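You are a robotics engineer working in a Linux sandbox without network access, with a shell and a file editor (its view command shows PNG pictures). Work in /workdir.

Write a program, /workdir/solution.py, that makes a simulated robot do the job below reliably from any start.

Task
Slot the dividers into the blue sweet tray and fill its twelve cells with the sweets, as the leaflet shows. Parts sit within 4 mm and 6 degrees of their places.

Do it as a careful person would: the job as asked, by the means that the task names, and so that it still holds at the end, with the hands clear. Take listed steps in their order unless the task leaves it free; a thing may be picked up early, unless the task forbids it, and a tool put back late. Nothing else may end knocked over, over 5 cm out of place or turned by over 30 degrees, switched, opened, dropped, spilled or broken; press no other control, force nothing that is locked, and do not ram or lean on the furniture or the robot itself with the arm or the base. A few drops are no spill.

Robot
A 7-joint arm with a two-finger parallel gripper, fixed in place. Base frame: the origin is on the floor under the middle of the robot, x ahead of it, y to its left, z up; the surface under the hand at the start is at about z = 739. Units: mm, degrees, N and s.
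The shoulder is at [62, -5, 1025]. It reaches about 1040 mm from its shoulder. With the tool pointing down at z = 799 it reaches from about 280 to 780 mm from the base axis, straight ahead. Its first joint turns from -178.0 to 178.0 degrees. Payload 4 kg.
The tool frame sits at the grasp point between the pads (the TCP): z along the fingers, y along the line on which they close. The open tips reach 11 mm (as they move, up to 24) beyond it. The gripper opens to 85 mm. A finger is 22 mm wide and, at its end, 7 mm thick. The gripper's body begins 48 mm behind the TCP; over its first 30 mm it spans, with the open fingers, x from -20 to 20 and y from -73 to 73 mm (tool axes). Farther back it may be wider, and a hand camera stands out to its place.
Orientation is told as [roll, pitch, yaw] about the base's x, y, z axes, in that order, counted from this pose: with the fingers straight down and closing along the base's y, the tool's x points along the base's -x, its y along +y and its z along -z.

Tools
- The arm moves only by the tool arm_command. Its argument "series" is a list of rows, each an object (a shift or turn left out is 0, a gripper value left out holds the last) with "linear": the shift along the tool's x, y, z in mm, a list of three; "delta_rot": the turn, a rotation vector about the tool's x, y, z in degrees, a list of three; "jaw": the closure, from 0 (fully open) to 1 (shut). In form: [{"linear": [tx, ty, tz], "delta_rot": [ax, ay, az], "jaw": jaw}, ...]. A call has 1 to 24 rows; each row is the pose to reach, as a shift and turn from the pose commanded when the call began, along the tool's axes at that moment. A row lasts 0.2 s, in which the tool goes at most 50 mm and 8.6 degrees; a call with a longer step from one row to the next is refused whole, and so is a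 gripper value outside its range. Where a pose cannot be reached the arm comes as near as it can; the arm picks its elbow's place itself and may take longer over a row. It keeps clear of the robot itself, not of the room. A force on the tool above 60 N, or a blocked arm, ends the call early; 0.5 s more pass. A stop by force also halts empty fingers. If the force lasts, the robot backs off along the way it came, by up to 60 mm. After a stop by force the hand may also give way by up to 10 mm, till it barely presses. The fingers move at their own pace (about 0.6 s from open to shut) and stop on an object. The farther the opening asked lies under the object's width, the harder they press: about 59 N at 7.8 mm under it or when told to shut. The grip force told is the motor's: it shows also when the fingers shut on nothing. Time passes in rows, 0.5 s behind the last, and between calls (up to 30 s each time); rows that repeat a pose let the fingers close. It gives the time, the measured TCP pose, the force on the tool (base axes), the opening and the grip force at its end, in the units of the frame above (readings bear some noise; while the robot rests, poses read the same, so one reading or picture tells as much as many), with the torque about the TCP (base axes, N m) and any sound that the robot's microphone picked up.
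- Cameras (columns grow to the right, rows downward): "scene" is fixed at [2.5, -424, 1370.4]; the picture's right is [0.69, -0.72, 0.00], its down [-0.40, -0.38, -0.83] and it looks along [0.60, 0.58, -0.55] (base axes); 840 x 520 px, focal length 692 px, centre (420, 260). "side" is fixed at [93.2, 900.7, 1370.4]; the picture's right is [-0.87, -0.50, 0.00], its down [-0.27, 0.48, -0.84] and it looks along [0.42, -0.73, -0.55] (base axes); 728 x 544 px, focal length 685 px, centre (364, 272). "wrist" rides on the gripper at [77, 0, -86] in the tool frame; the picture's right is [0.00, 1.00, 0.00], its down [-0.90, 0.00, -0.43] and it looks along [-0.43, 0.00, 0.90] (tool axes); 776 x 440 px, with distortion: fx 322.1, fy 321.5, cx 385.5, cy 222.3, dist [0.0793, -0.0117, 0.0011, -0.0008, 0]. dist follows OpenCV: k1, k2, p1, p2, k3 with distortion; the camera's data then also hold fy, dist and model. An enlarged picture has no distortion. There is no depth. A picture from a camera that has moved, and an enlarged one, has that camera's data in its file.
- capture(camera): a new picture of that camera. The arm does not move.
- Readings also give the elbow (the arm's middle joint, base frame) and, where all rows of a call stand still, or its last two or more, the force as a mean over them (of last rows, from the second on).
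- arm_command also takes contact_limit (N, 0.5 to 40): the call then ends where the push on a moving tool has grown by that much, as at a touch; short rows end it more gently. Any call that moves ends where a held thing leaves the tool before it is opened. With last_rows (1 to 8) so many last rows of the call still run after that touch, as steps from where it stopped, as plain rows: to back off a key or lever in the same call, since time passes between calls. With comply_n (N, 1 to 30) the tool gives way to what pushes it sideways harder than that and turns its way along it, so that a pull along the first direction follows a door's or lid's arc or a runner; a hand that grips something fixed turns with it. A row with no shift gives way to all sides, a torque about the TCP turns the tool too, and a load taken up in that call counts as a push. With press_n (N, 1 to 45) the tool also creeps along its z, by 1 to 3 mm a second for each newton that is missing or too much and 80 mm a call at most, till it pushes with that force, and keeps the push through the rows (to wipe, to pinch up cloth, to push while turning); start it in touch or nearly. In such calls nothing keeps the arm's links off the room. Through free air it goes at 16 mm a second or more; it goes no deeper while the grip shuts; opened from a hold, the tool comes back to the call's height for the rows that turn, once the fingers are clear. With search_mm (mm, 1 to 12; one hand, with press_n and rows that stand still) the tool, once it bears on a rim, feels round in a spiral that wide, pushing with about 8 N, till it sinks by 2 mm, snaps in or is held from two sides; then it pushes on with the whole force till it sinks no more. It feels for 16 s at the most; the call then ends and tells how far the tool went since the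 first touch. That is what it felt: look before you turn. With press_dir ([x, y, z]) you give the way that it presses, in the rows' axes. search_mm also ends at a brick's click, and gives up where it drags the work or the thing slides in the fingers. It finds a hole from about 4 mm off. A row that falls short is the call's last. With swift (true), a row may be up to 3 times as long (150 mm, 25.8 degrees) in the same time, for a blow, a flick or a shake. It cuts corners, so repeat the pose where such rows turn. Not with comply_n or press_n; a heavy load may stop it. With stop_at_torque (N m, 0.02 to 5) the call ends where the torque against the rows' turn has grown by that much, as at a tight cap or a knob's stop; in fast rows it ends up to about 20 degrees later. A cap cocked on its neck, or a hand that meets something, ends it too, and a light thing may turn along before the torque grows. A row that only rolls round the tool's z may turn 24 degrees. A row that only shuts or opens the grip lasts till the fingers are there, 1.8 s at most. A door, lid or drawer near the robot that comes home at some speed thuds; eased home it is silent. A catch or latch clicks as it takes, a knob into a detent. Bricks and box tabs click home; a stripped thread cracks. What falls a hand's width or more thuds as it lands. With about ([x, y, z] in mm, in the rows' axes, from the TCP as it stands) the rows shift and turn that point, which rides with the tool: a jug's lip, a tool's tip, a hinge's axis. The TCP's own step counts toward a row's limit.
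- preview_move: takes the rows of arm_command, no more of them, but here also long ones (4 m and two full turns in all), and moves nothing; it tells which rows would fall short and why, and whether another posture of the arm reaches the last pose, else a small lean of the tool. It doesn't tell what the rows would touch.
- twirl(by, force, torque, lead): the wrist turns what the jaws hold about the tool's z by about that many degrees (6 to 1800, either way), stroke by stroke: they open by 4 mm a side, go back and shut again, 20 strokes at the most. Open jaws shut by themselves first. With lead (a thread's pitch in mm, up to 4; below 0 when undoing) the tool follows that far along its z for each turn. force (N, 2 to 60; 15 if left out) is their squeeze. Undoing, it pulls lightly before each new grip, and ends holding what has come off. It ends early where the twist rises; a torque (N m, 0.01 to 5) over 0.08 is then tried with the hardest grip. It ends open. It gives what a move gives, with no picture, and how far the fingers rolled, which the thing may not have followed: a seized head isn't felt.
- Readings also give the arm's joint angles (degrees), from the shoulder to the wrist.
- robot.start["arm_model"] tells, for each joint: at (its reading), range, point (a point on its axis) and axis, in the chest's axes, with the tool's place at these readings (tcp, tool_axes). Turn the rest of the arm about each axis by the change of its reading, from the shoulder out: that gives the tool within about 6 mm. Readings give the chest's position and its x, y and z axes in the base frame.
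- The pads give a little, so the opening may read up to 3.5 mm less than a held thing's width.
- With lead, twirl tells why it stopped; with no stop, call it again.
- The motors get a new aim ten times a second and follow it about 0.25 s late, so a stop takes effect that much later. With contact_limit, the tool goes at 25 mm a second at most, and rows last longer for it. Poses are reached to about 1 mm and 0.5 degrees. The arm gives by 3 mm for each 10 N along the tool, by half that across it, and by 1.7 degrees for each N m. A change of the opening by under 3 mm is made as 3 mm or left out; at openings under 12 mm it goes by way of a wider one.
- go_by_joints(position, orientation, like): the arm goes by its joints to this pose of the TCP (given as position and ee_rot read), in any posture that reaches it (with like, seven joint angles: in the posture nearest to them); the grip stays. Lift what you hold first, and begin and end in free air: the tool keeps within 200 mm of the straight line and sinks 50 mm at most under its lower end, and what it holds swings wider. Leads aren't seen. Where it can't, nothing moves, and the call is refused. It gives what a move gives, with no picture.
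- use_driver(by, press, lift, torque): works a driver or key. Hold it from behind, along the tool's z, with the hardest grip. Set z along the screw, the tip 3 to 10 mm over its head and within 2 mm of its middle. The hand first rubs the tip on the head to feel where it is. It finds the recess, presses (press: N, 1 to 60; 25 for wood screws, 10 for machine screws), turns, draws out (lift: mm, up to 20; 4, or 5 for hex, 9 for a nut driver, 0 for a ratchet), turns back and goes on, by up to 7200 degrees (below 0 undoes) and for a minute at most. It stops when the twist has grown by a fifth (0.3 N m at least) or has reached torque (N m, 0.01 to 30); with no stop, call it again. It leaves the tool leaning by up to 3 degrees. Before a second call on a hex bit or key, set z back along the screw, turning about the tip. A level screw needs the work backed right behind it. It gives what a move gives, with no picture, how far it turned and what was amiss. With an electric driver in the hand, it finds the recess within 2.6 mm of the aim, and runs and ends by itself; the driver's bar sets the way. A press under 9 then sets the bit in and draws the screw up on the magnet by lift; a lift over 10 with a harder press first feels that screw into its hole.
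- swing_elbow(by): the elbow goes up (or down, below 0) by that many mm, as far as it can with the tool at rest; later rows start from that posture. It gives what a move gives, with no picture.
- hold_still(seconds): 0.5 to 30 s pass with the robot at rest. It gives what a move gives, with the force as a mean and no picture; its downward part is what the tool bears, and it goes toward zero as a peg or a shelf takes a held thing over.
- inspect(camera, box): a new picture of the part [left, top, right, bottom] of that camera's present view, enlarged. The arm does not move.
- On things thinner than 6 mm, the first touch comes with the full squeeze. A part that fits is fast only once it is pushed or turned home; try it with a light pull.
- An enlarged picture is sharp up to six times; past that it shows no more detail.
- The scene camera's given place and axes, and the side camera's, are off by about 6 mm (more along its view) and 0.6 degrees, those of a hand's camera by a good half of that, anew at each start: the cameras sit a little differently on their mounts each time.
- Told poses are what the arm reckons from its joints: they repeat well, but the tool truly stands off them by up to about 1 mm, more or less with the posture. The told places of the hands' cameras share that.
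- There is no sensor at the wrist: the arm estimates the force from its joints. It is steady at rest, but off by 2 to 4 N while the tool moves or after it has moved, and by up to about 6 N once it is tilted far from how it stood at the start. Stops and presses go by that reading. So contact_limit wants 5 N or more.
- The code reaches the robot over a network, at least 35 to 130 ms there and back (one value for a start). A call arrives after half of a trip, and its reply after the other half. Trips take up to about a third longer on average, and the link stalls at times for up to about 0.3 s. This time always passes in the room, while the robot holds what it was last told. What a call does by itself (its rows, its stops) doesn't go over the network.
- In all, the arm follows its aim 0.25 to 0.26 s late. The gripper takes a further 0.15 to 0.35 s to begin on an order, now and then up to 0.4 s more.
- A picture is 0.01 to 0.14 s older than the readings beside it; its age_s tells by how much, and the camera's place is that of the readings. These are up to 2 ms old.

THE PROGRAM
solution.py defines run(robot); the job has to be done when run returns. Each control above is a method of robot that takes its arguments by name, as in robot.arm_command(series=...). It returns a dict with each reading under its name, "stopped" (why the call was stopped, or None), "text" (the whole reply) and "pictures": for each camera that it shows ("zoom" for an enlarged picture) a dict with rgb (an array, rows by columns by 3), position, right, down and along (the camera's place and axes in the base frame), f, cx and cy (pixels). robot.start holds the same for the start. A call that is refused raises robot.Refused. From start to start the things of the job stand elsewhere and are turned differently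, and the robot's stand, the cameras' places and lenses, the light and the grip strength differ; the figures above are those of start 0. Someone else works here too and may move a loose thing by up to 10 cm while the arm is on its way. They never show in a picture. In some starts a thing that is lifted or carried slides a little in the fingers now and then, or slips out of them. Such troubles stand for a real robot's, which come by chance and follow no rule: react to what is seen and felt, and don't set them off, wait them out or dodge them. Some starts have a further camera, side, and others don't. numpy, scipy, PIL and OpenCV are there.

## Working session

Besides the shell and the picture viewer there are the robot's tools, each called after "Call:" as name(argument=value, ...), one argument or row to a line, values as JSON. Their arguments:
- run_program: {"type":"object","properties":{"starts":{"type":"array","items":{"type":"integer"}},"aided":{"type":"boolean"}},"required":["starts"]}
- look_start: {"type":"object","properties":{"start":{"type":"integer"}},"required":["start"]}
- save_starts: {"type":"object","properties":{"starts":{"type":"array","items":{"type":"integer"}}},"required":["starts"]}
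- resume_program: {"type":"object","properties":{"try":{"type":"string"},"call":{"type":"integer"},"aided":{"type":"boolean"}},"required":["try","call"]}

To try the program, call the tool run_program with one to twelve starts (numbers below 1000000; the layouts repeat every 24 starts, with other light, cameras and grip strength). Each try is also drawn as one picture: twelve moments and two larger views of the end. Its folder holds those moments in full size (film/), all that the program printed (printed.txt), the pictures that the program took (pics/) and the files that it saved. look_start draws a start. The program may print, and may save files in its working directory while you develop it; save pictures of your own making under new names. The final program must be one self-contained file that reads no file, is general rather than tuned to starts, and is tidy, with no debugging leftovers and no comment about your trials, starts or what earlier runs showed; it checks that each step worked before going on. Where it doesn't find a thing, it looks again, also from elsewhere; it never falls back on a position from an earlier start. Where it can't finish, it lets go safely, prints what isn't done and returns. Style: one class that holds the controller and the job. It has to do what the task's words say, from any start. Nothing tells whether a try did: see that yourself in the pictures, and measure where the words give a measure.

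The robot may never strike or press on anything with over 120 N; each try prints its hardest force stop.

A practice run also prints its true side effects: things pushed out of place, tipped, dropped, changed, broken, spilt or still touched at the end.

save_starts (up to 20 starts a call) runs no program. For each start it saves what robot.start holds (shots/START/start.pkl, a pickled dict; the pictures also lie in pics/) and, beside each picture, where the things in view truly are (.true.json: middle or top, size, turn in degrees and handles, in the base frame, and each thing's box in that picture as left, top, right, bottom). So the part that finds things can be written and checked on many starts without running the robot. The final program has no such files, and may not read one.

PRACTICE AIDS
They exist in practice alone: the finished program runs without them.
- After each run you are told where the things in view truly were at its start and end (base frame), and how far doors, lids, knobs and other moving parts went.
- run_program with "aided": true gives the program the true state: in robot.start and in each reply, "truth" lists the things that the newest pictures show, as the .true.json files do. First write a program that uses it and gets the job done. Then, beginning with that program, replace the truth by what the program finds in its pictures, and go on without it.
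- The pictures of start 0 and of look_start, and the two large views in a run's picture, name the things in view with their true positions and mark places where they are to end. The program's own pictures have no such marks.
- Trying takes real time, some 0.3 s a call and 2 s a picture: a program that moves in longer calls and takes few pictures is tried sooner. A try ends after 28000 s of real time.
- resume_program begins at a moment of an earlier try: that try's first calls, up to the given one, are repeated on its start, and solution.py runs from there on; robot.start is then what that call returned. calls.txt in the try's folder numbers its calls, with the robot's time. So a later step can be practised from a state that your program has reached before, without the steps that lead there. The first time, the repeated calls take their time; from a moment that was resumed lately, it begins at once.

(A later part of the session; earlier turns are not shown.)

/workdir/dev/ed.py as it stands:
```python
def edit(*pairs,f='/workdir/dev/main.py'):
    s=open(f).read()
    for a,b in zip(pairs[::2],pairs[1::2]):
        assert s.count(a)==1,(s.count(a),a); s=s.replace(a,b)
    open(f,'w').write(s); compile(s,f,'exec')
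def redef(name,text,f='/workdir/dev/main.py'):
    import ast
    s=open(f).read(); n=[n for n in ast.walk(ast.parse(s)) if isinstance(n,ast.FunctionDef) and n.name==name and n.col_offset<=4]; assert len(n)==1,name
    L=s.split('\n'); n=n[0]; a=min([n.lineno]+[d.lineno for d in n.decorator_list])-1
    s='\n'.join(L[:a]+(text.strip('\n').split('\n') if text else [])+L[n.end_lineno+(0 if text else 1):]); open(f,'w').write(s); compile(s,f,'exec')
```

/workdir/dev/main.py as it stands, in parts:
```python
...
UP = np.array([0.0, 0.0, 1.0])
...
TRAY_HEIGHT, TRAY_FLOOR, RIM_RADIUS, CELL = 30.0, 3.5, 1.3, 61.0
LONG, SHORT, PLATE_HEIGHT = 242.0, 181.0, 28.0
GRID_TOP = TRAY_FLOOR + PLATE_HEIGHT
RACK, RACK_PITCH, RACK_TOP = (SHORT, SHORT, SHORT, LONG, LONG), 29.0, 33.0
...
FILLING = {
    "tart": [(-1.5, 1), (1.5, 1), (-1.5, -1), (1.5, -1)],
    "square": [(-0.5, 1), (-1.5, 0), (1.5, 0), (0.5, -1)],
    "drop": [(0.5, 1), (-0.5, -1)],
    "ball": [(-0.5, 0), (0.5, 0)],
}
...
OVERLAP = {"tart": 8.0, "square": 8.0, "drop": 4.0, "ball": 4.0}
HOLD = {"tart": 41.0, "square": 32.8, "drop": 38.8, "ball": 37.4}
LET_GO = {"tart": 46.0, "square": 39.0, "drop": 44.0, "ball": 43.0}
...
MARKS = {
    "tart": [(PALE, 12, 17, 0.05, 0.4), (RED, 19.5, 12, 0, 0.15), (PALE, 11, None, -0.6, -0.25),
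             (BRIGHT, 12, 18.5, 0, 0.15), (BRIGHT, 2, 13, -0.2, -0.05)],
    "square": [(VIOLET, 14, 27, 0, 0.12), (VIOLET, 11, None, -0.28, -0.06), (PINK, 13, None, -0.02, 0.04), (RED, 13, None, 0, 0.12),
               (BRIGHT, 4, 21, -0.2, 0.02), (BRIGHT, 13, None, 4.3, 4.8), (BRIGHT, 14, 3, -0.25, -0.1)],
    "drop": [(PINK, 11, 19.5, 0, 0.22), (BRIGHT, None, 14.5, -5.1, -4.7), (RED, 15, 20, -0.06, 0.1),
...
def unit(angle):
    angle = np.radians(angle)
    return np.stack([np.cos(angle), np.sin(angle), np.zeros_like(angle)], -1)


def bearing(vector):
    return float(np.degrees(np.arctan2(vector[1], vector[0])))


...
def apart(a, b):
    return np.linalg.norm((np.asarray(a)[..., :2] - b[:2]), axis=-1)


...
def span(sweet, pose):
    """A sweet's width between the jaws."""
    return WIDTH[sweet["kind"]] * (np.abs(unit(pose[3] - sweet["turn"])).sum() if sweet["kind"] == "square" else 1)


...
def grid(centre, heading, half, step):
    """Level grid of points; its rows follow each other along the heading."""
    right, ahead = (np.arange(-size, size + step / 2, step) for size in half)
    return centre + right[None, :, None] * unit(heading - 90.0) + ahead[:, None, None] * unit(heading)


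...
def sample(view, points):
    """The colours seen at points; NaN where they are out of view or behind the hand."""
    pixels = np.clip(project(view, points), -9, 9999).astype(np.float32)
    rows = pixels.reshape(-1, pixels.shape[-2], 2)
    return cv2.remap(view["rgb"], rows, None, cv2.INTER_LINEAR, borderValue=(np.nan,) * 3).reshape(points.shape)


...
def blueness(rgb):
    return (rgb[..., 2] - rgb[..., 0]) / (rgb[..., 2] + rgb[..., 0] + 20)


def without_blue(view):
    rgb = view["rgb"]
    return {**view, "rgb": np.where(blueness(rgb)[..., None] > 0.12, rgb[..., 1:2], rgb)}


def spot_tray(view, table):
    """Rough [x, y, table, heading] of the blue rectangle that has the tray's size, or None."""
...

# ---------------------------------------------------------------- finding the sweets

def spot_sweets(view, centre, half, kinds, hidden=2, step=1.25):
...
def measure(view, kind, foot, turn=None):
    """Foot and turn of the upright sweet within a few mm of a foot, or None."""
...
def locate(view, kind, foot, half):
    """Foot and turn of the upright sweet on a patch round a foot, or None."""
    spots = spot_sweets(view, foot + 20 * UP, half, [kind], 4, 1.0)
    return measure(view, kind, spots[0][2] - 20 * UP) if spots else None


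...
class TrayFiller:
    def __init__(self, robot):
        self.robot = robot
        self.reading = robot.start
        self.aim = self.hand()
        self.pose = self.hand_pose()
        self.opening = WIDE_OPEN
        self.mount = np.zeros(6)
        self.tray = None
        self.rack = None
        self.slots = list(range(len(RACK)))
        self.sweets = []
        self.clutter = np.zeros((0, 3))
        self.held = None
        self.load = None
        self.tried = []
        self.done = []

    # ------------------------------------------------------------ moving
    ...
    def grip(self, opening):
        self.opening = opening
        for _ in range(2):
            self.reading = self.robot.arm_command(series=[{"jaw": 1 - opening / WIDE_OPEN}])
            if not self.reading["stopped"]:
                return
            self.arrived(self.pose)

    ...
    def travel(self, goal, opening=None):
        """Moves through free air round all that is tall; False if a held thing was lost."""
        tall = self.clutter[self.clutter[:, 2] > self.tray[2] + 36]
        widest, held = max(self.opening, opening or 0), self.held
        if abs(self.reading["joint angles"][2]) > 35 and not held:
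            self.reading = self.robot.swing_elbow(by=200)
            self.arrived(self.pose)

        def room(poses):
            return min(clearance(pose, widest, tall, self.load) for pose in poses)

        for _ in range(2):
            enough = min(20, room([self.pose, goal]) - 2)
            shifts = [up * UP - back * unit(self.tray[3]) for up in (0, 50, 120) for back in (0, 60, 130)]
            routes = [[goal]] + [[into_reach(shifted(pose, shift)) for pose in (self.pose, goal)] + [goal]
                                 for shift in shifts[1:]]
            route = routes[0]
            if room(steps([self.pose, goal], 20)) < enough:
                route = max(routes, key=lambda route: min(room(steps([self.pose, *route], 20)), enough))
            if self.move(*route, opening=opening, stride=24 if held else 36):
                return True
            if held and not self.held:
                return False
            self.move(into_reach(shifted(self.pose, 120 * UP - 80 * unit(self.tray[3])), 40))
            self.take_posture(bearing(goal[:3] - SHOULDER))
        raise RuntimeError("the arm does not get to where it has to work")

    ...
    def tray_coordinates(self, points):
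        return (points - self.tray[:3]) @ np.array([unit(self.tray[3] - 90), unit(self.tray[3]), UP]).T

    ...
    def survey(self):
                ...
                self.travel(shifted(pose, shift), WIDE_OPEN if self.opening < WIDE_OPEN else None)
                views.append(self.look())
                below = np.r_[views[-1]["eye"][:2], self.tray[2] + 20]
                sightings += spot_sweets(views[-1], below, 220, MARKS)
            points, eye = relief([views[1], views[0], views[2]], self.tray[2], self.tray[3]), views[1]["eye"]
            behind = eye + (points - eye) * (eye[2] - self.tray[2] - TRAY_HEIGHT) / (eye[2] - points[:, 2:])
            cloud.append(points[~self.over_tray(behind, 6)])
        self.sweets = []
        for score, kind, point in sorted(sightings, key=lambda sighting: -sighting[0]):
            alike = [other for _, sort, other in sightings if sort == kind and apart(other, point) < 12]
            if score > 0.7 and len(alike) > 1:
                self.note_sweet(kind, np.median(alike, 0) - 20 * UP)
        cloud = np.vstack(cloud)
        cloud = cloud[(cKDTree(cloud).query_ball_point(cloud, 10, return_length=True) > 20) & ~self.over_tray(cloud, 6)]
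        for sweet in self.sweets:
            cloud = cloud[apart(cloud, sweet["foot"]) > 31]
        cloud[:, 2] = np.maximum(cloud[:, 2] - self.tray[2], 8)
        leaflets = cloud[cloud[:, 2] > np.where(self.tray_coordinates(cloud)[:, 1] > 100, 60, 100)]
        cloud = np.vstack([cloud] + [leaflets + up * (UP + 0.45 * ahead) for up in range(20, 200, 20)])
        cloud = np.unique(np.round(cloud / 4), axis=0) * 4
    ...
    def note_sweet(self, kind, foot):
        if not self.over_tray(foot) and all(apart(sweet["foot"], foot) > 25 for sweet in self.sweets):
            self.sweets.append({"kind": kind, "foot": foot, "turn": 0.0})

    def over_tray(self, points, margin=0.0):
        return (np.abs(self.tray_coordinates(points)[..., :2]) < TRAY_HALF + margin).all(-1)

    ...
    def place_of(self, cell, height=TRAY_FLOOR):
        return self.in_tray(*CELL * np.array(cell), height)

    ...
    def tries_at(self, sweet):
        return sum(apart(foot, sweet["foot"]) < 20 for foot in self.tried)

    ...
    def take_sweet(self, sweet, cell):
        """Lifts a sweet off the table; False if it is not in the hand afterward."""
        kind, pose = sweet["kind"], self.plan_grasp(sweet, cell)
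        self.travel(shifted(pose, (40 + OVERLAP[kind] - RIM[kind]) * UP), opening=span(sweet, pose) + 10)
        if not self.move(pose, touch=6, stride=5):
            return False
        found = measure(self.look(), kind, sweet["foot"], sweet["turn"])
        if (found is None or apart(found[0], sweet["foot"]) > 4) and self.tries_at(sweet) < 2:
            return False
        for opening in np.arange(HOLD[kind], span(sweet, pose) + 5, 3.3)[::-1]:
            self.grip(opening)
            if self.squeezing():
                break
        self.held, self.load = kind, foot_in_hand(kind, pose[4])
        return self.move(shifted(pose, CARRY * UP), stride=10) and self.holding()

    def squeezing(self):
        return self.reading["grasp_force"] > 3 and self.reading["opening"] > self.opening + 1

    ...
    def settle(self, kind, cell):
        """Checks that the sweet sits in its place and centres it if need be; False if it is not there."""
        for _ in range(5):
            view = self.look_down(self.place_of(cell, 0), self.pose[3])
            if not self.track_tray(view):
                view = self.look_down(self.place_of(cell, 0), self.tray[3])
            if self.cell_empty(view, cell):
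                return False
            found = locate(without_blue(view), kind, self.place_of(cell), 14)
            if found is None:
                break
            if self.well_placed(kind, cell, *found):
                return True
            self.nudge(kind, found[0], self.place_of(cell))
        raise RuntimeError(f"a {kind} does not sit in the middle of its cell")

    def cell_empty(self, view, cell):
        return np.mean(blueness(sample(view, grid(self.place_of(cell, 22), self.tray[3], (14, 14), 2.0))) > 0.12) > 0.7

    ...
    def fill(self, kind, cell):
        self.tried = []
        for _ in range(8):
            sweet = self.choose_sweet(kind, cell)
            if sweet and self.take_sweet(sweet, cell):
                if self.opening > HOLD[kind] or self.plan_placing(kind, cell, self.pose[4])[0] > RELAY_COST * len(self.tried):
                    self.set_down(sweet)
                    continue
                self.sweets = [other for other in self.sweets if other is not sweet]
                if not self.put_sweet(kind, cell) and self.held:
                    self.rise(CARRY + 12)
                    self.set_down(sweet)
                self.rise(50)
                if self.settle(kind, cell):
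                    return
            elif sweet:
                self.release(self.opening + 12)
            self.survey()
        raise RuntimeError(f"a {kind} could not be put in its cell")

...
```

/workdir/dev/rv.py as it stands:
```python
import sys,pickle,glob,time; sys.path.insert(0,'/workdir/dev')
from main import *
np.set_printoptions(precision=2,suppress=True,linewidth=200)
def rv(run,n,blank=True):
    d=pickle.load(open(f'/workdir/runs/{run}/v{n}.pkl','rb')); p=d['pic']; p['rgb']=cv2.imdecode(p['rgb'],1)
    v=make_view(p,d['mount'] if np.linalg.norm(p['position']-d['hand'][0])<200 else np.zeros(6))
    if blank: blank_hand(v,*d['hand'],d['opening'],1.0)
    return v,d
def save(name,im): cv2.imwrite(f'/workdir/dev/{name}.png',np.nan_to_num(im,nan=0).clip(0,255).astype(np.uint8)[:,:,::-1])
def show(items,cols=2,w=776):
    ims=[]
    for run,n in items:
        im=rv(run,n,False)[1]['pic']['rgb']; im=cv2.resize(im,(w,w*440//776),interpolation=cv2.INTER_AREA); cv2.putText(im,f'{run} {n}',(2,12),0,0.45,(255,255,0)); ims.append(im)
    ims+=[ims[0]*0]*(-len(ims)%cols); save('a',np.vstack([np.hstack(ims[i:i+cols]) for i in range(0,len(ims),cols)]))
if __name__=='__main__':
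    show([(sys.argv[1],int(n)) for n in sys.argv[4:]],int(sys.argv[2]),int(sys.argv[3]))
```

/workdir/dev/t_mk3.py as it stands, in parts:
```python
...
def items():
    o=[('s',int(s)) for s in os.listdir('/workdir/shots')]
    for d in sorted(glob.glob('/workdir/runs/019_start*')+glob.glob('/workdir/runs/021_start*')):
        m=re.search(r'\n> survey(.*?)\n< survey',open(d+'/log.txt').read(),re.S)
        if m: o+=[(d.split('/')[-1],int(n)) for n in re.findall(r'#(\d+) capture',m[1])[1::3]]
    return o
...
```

```bash
cd /workdir/dev; cat > e7.py <<'E'
from ed import *
edit('HOLD = {"tart": 41.0,','HOLD = {"tart": 40.2,',
'''        for opening in np.arange(HOLD[kind], span(sweet, pose) + 5, 3.3)[::-1]:
            self.grip(opening)
            if self.squeezing():
                break
''','''        for opening in np.arange(HOLD[kind] - 1.2 * min(self.tries_at(sweet) - 1, 3), span(sweet, pose) + 4, 3.2)[::-1]:
            self.grip(opening)
            if self.squeezing():
                break
        self.reading = self.robot.hold_still(seconds=2.5)
''',
'abs(self.reading["joint angles"][2]) > 35','abs(self.reading["joint angles"][2]) > 45',
'''        for score, kind, point in sorted(sightings, key=lambda sighting: -sighting[0]):
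            alike = [other for _, sort, other in sightings if sort == kind and apart(other, point) < 12]
            if score > 0.7 and len(alike) > 1:
''','''        for score, kind, point in sorted(sightings, key=lambda sighting: (sighting[1] == "square") - sighting[0]):
            alike = [other for _, sort, other in sightings if sort == kind and apart(other, point) < 12]
            if score > 0.45 and len(alike) > 1:
''',
'''        if not self.over_tray(foot) and all(apart(sweet["foot"], foot) > 25 for sweet in self.sweets):
''','''        missing = len(self.empty_cells[kind]) - sum(sweet["kind"] == kind for sweet in self.sweets)
        if missing > 0 and not self.over_tray(foot) and all(apart(sweet["foot"], foot) > 25 for sweet in self.sweets):
''',
'''        self.done = []
''','''        self.empty_cells = {kind: list(cells) for kind, cells in FILLING.items()}
''',
'''        self.tried = []
        for _ in range(8):
            sweet = self.choose''','''        for attempt in range(1, 9):
            sweet = self.choose''',
'RELAY_COST * len(self.tried)','RELAY_COST * attempt',
'''                if self.settle(kind, cell):
                    return
''','''                if self.settle(kind, cell):
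                    self.empty_cells[kind].remove(cell)
                    return
''',
'''            if self.cell_empty(view, cell):
                return False
            found = locate(without_blue(view), kind, self.place_of(cell), 14)
''','''            content = self.cell_content(view, cell)
            if content is None:
                return False
            found = measure(view, kind, content)
''',
'''def without_blue(view):
    rgb = view["rgb"]
    return {**view, "rgb": np.where(blueness(rgb)[..., None] > 0.12, rgb[..., 1:2], rgb)}


''','')
redef('cell_empty','''
    def cell_content(self, view, cell):
        """The point under the middle of what hides a cell's blue floor, or None if the cell is empty."""
        points = grid(self.place_of(cell, TRAY_FLOOR + 21), self.tray[3], (27, 27), 1.0)
        blue = ndimage.median_filter(np.nan_to_num(blueness(sample(view, points))), 5)
        depth = ndimage.distance_transform_edt(np.pad(blue < 0.5 * np.percentile(blue, 90), 1))[1:-1, 1:-1]
        return points[depth > depth.max() - 1].mean(0) - 21 * UP if depth.max() > 10 else None
''')
E
python e7.py; cat > t_cell.py <<'E'
from rv import *
import re
from multiprocessing import Pool
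def one(d):
    cur=None; o=[]
    for l in open(d+'/log.txt'):
        m=re.search(r'> settle (\w+) \((\S+) (\S+)\)',l)
        if m: cur=(m[1],float(m[2]),float(m[3]))
        if '< settle' in l or 'FAIL' in l: cur=None
        m=re.search(r'#(\d+) capture',l)
        if m and cur:
            v,dd=rv(d.split('/')[-1],int(m[1])); j=TrayFiller.__new__(TrayFiller); j.tray=dd['tray']
            T=[x for x in dd['truth'] if cur[0] in x['name'] and apart(x['centre'],j.place_of(cur[1:]))<15]
            c=j.cell_content(v,cur[1:]); f=None if c is None else measure(v,cur[0],c)
            e=[j.cell_content(v,b) is None for b in FILLING['ball'] if cur[0]!='ball' and apart(j.place_of(b),v['eye'])<75]
            o.append((cur[0],d[-7:],m[1],f is not None,np.nan if not(T and f) else apart(f[0],np.array(T[0]['centre'])),np.nan if not f else apart(f[0],c),all(e)))
    return o
R=sum(Pool(2).map(one,[r for a in sys.argv[1:] for r in sorted(glob.glob(f'/workdir/runs/{a}_start*'))]),[])
for k in MARKS:
    S=[r for r in R if r[0]==k]; print(k,len(S),'err',np.nanpercentile([r[4] for r in S],[50,100]),'seed',np.nanpercentile([r[5] for r in S],[50,100]),[r[1:3] for r in S if not r[3]],[r[1:3] for r in S if not r[6]])
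E
python t_cell.py 019 021
```

```text
tart 74 err [0.67 2.19] seed [0.5  3.96] [] []
square 82 err [0.78 1.77] seed [2.15 5.25] [] [('start10', '245'), ('_start2', '276'), ('_start3', '464'), ('_start9', '247'), ('start12', '229'), ('start13', '413'), ('start15', '238'), ('start17', '616'), ('start18', '270'), ('start22', '266')]
drop 39 err [0.71 1.74] seed [0.26 5.1 ] [] [('_start1', '275'), ('_start2', '340'), ('_start7', '367'), ('start12', '305'), ('start13', '490'), ('start15', '314'), ('start21', '317')]
ball 38 err [0.94 1.97] seed [1.63 3.85] [] []
```

```bash
cd /workdir/dev; python - <<'E'
from ed import *
redef('cell_content','''
    def cell_content(self, view, cell):
        """The point under the middle of what hides a cell's blue floor, or None if the cell is empty."""
        floor = grid(self.place_of(cell), self.tray[3], (27, 27), 1.0)
        on_floor, on_top = (ndimage.median_filter(np.nan_to_num(blueness(sample(view, floor + up * UP))), 5) for up in (0, 21))
        level = 0.5 * np.percentile([on_floor, on_top], 90)
        mouth = self.tray_coordinates(floor + (view["eye"] - floor) * PLATE_HEIGHT / (view["eye"] - floor)[..., 2:])
        in_sight = (np.abs(mouth[..., :2] - CELL * np.array(cell)) < 27).all(-1)
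        if np.sum((on_floor < level) & in_sight) < 250:
            return None
        depth = ndimage.distance_transform_edt(np.pad(on_top < level, 1))[1:-1, 1:-1]
        return floor[depth > depth.max() - 1].mean(0)
''')
E
python t_cell.py 019 021; python - <<'E'
from rv import *
v,d=rv('021_start19',110,False); print([t for t in d['truth'] if 'short' in t['name']][0], d['tray'])
v,d=rv('021_start20',43,False); print([t for t in d['truth'] if 'long' in t['name']], d['tray'])
im=[cv2.imread(f'/workdir/runs/021_start{s}/film/'+sorted(__import__('os').listdir(f'/workdir/runs/021_start{s}/film'))[-1]) for s in (19,)]
a=rv('021_start19',110,False)[1]['pic']['rgb'][20:360,150:470]; b=rv('021_start19',116,False)[1]['pic']['rgb']; c=rv('021_start19',125,False)[1]['pic']['rgb']
save('a',cv2.resize(np.hstack([b[60:290,180:480],c[60:290,300:600]]),None,fx=2.2,fy=2.2,interpolation=cv2.INTER_CUBIC))
E
```

```text
tart 74 err [0.67 2.19] seed [0.4  3.18] [] []
square 82 err [0.78 1.77] seed [1.85 5.25] [] [('_start0', '209'), ('_start0', '257'), ('_start1', '211'), ('start10', '245'), ('start11', '276'), ('_start2', '276'), ('_start2', '308'), ('_start2', '324'), ('_start3', '464'), ('_start4', '255'), ('_start4', '607'), ('_start7', '299'), ('_start7', '351'), ('_start9', '247'), ('start12', '229'), ('start12', '267'), ('start13', '413'), ('start14', '304'), ('start15', '238'), ('start16', '312'), ('start16', '352'), ('start17', '616'), ('start17', '654'), ('start18', '270'), ('start21', '240'), ('start22', '266')]
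drop 39 err [0.71 1.74] seed [0.26 4.51] [] [('_start0', '273'), ('_start1', '275'), ('start10', '309'), ('_start2', '340'), ('_start3', '562'), ('_start7', '367'), ('_start9', '311'), ('start12', '305'), ('start13', '490'), ('start15', '314'), ('start16', '391'), ('start17', '694'), ('start18', '545'), ('start21', '317')]
ball 38 err [0.94 1.98] seed [1.63 4.41] [] []
{'name': 'short divider', 'centre': [412.0, 314.0, 749.0], 'size': [181.0, 2.0, 28.0], 'yaw': -4.0, 'tilt': 90, 'foot_top_z': [748.0, 751.0]} [432.16 570.56 734.05  91.22]
[{'name': 'long divider', 'centre': [550.0, 172.0, 754.0], 'size': [242.0, 2.0, 28.0], 'yaw': -104.0, 'tilt': 90, 'foot_top_z': [753.0, 755.0]}, {'name': 'long divider', 'centre': [769.0, 149.0, 757.0], 'size': [242.0, 2.0, 28.0], 'yaw': -102.0, 'tilt': 0, 'foot_top_z': [743.0, 771.0]}] [739.46 156.52 737.42 -11.65]
```

View /workdir/dev/a.png

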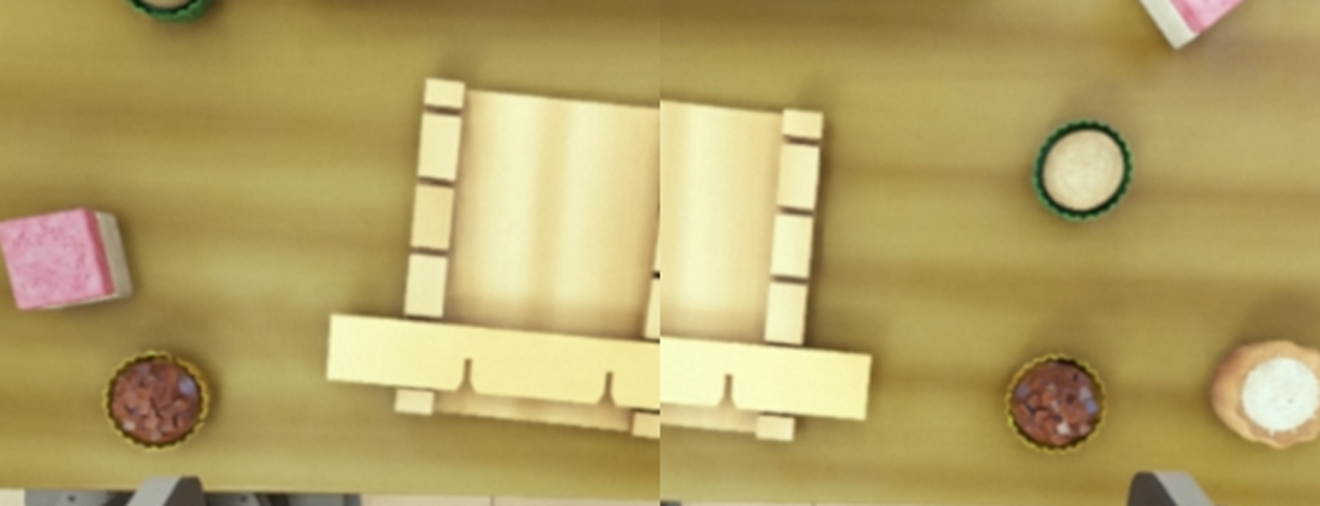

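```bash
cd /workdir/dev
python - <<'E'
from rv import *
v,d=rv('021_start19',110); c=np.array([416,358,734.05+15]); im=np.nan_to_num(sample(v,grid(c,85.,(90,90),0.5))).mean(-1)
def pk(p): 
    g=ndimage.gaussian_filter1d(p,1.5,order=1); a=np.abs(g); return [(i/2-90,int(g[i])) for i in range(1,len(a)-1) if a[i]>2 and a[i]>=a[i-1] and a[i]>a[i+1]]
print(pk(im[195:220].mean(0))); print(pk(im[:,280:295].mean(1)), pk(im[:,65:80].mean(1))); print(pk(im[:,170:190].mean(1)))
from ed import *
edit('''        on_floor, on_top = (ndimage.median_filter(np.nan_to_num(blueness(sample(view, floor + up * UP))), 5) for up in (0, 21))
        level = 0.5 * np.percentile([on_floor, on_top], 90)
''','''        on_floor, on_top = (blueness(sample(view, floor + up * UP)) for up in (0, 21))
        level = 0.5 * np.nanpercentile([on_floor, on_top], 90)
''','np.pad(on_top < level, 1)','np.pad(ndimage.median_filter(on_top < level, 5), 1)',
'''# ---------------------------------------------------------------- finding the sweets
''','''def difference(a, b):
    """How clearly two colours differ, from 0 to 1."""
    gap = np.linalg.norm(np.log((a + 25) / (b + 25)), axis=-1)
    return np.nan_to_num(gap / (gap + 0.15), nan=0.2)


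def edge_strength(view, points, across):
    across = across / np.linalg.norm(across, axis=-1, keepdims=True)
    return difference(sample(view, points + across), sample(view, points - across)).mean(-1)


def spot_edges(views, centre, length):
    """The two ends of each of the clearest straight edges of about this length round a point."""
    lines, n = [], int(length / 5)
    for turn in np.arange(0, 180, 0.6):
        points = grid(centre, turn, (300, 250), 1.0)[:, ::5]
        rgb = sample(views[0], points)
        edge = difference(np.roll(rgb, 1, 0), np.roll(rgb, -1, 0))
        line = 2 * ndimage.uniform_filter1d(edge, n, 1) - ndimage.uniform_filter1d(edge, n + 10, 1) * (n + 10) / n
        peaks = (line == ndimage.maximum_filter(line, (5, n))) & (line > 0.25)
        lines += [(score, point + np.outer([-0.5, 0.5], length * unit(turn - 90))) for score, point in zip(line[peaks], points[peaks])]
    lines = np.array([ends for _, ends in sorted(lines, key=lambda line: -line[0])])
    levels = np.array(list(product(np.arange(-21, 31, 1.5), repeat=2)))[..., None]
    for _ in range(40):
        if not len(lines):
            return
        rays = views[0]["eye"] - lines[0]
        ends = lines[0] + levels * rays / rays[:, 2:]
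        points = np.linspace(ends[:, 0], ends[:, 1], 24, axis=1)
        yield ends[sum(edge_strength(view, points, np.cross(ends[:, :1] - ends[:, 1:], points - view["eye"]))
                       for view in views[1:]).argmax()]
        aside = (lines - lines[0, 0]) @ np.cross(UP, lines[0, 1] - lines[0, 0]) / length
        lines = lines[(np.abs(aside).max(1) > 12) | (np.abs(aside.mean(1)) > 3)]


def plate_axes(plates):
    """Length, height and thickness directions of loose dividers given as [x, y, z, heading, pitch, roll]."""
    return np.moveaxis(Rotation.from_euler("ZYX", plates[..., 3:], degrees=True).as_matrix(), -1, 0)


def plate_scores(views, plates, length):
    """How well outline, plain face and notches of each of these loose dividers show in the views."""
    centre, (along, down, normal) = plates[:, None, :3], plate_axes(plates)[:, :, None]
    spine = np.linspace(4 - length / 2, length / 2 - 4, 22)[:, None] * along
    corners = centre + np.array([[14], [14], [-14], [-14]]) * down + np.array([[1.2], [-1.2], [1.2], [-1.2]]) * normal
    notches = centre + np.array(NOTCHES[length]) @ np.concatenate([along, down], 1)
    total = 0
    for view in views:
        across = np.cross(along, centre - view["eye"])
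        aside = ((corners - centre) * across).sum(-1, keepdims=True)
        left, right = (np.take_along_axis(corners, (side * aside).argmax(1)[:, None], 1) for side in (-1, 1))
        end = left + np.linspace(0.1, 0.9, 5)[:, None] * (right - left)
        face = sample(view, np.concatenate([end[:, 1:2] + spine, end[:, 3:4] + spine], 1))
        total += sum(edge_strength(view, corner + spine, across) for corner in (left, right))
        total += 0.4 * sum(edge_strength(view, end + side * length / 2 * along, along) for side in (-1, 1))
        total += 0.5 * np.minimum(*(difference(sample(view, notches), sample(view, notches + side * along)) for side in (-6, 6))).mean(1)
        total -= difference(face, np.roll(face, 27, 1)).mean(1) + (blueness(face) > 0.12).mean(1)
    return total / len(views)


def fit_plate(views, plate, length):
    """The score and the pose of the loose divider that fits best near a guess."""
    spread = np.random.default_rng(0).normal(size=(14, 150, 6)) * [2.0, 2.0, 2.0, 0.8, 1.0, 8.0]
    for round_, offsets in enumerate(spread):
        plates = plate + 0.85 ** round_ * offsets
        plate = plates[plate_scores(views, plates, length).argsort()[-8:]].mean(0)
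    plates = np.array([plate, plate + [0, 0, 0, 0, 0, 180]])
    scores = plate_scores(views, plates, length)
    return scores.max(), plates[scores.argmax()]


def spot_plate(views, centre, length, tops):
    """The score and pose of the likeliest loose divider; tops are points along those that are accounted for."""
    guesses = []
    for start, end in spot_edges(views, centre, length):
        shifts, rolls, sides = np.array(list(product(range(-12, 13, 3), range(0, 360, 6), (-14, 14))), float).T
        plates = np.zeros((len(rolls), 6))
        plates[:, 3:5] = bearing(end - start), np.degrees(np.arctan2(start[2] - end[2], apart(start, end)))
        plates[:, 5] = rolls
        along, down, _ = plate_axes(plates)
        plates[:, :3] = (start + end) / 2 + shifts[:, None] * along + sides[:, None] * down
        edges = np.array([[plates[:, :3] + side * down + shift * along for shift in (-70, 70)] for side in (-14, 14)])
        plates = plates[(cKDTree(tops).query(edges)[0].max(1).min(0) > 3) & (edges[..., 2].min((0, 1)) > centre[2] - 24)]
        if len(plates):
            scores = plate_scores(views, plates, length)
            guesses.append((scores.max(), plates[scores.argmax()]))
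    best = sorted(guesses, key=lambda guess: -guess[0])[:4]
    return max((fit_plate(views, plate, length) for _, plate in best), key=lambda fit: fit[0], default=(0, None))


# ---------------------------------------------------------------- finding the sweets
''',
'''GRID_TOP = ''','''NOTCHES = {LONG: list(product((-CELL, 0, CELL), (-5, -11))), SHORT: list(product((-CELL / 2, CELL / 2), (5, 11)))}
GRID_TOP = ''')
E
cat > t_pl.py <<'E'
from rv import *
import main
def tops_of(T,skip):
    return np.vstack([np.r_[t['centre'][:2],t['foot_top_z'][1]]+np.arange(-t['size'][0]/2,t['size'][0]/2,2)[:,None]*unit(t['yaw']) for t in T if 'divider' in t['name'] and t is not skip])
f=main.fit_plate
def g(*a):
    r=f(*a); print('   ',round(r[0],2),r[1]); return r
main.fit_plate=g
for run,ns in (('021_start19',(107,116,125,110)),('021_start20',(45,47,49,43)),('021_start23',(46,53,61,48))):
    V=[rv(run,n)[0] for n in ns]; d=rv(run,ns[0])[1]; T=d['truth']; t=[t for t in T if 'divider' in t['name'] and t['tilt']>20][0]; t0=time.time(); tr=d['tray']
    print(t['centre'],t['yaw'],t['tilt'],[v['eye'].round() for v in V]); print(spot_plate(V,tr[:3]-150*unit(tr[3])+20*UP,t['size'][0],tops_of(T,t)),time.time()-t0)
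E
python t_pl.py
```

```text
[(-88.0, -2), (-79.5, -2), (-68.5, 2), (-58.5, 6), (-47.5, 3), (-43.5, -4), (-42.0, 8), (-39.0, 5), (-30.5, 2), (4.0, 2), (40.0, -4), (44.5, 16), (60.5, -19)]
[(-73.0, -2), (-69.5, 22), (-59.5, -30), (-57.0, 34), (-28.5, -29), (-26.5, 27), (-1.5, -29), (1.5, 30), (27.5, -34), (30.5, 27), (56.0, -35), (59.5, 25), (69.5, -17)] [(-70.0, 20), (-60.5, -22), (-58.5, 26), (-30.0, -33), (-27.5, 30), (-2.0, -30), (1.0, 23), (11.0, -43), (42.0, 11), (45.5, 13), (47.5, 12), (55.5, -33), (58.5, 26), (69.0, -18)]
[(-72.0, -2), (-69.0, 16), (-64.0, -2), (-61.5, -3), (-57.5, 16), (-29.5, -18), (-26.5, 2), (-18.5, 2), (64.0, -17), (67.0, 2)]
[412.0, 314.0, 749.0] -4.0 90 [array([ 434.,  349., 1054.]), array([ 374.,  349., 1053.]), array([ 494.,  351., 1054.]), array([403., 308., 940.])]
    2.4 [413.03 314.36 750.52  -4.18  -0.1  184.75]
    2.4 [413.17 314.37 750.56  -4.19   0.07 184.27]
    0.96 [140.91 252.55 760.02  -5.64  15.61 399.16]
    0.99 [137.22 250.78 754.94  -6.05  17.24  39.25]
(np.float32(2.3989727), array([413.03, 314.36, 750.52,  -4.18,  -0.1 , 184.75])) 5.35045862197876
[550.0, 172.0, 754.0] -104.0 90 [array([ 522.,  201., 1061.]), array([ 534.,  260., 1060.]), array([ 511.,  143., 1061.]), array([ 560.,  162., 1008.])]
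    2.31 [549.53 172.49 754.11  76.2    0.39 184.  ]
    1.92 [548.94 173.31 760.56  75.84   4.01 172.1 ]
    1.16 [497.23 214.17 767.37  76.22   2.68  13.17]
    1.15 [511.65 151.89 771.98  76.09   2.47   0.36]
(np.float32(2.31258), array([549.53, 172.49, 754.11,  76.2 ,   0.39, 184.  ])) 5.584513187408447
[533.0, 58.0, 751.0] -101.0 90 [array([ 472.,   76., 1058.]), array([ 486.,  135., 1057.]), array([ 457.,   17., 1057.]), array([ 524.,   55., 1005.])]
    2.69 [533.27  58.13 752.46  79.21   0.02   3.39]
    2.69 [533.25  58.1  752.51  79.2    0.01   3.39]
    1.11 [472.04  41.36 762.98  79.09  -0.51 333.93]
    1.11 [472.15  35.92 778.05  79.34   0.11 359.1 ]
(np.float32(2.6903214), array([533.25,  58.1 , 752.51,  79.2 ,   0.01,   3.39])) 5.270232200622559
```

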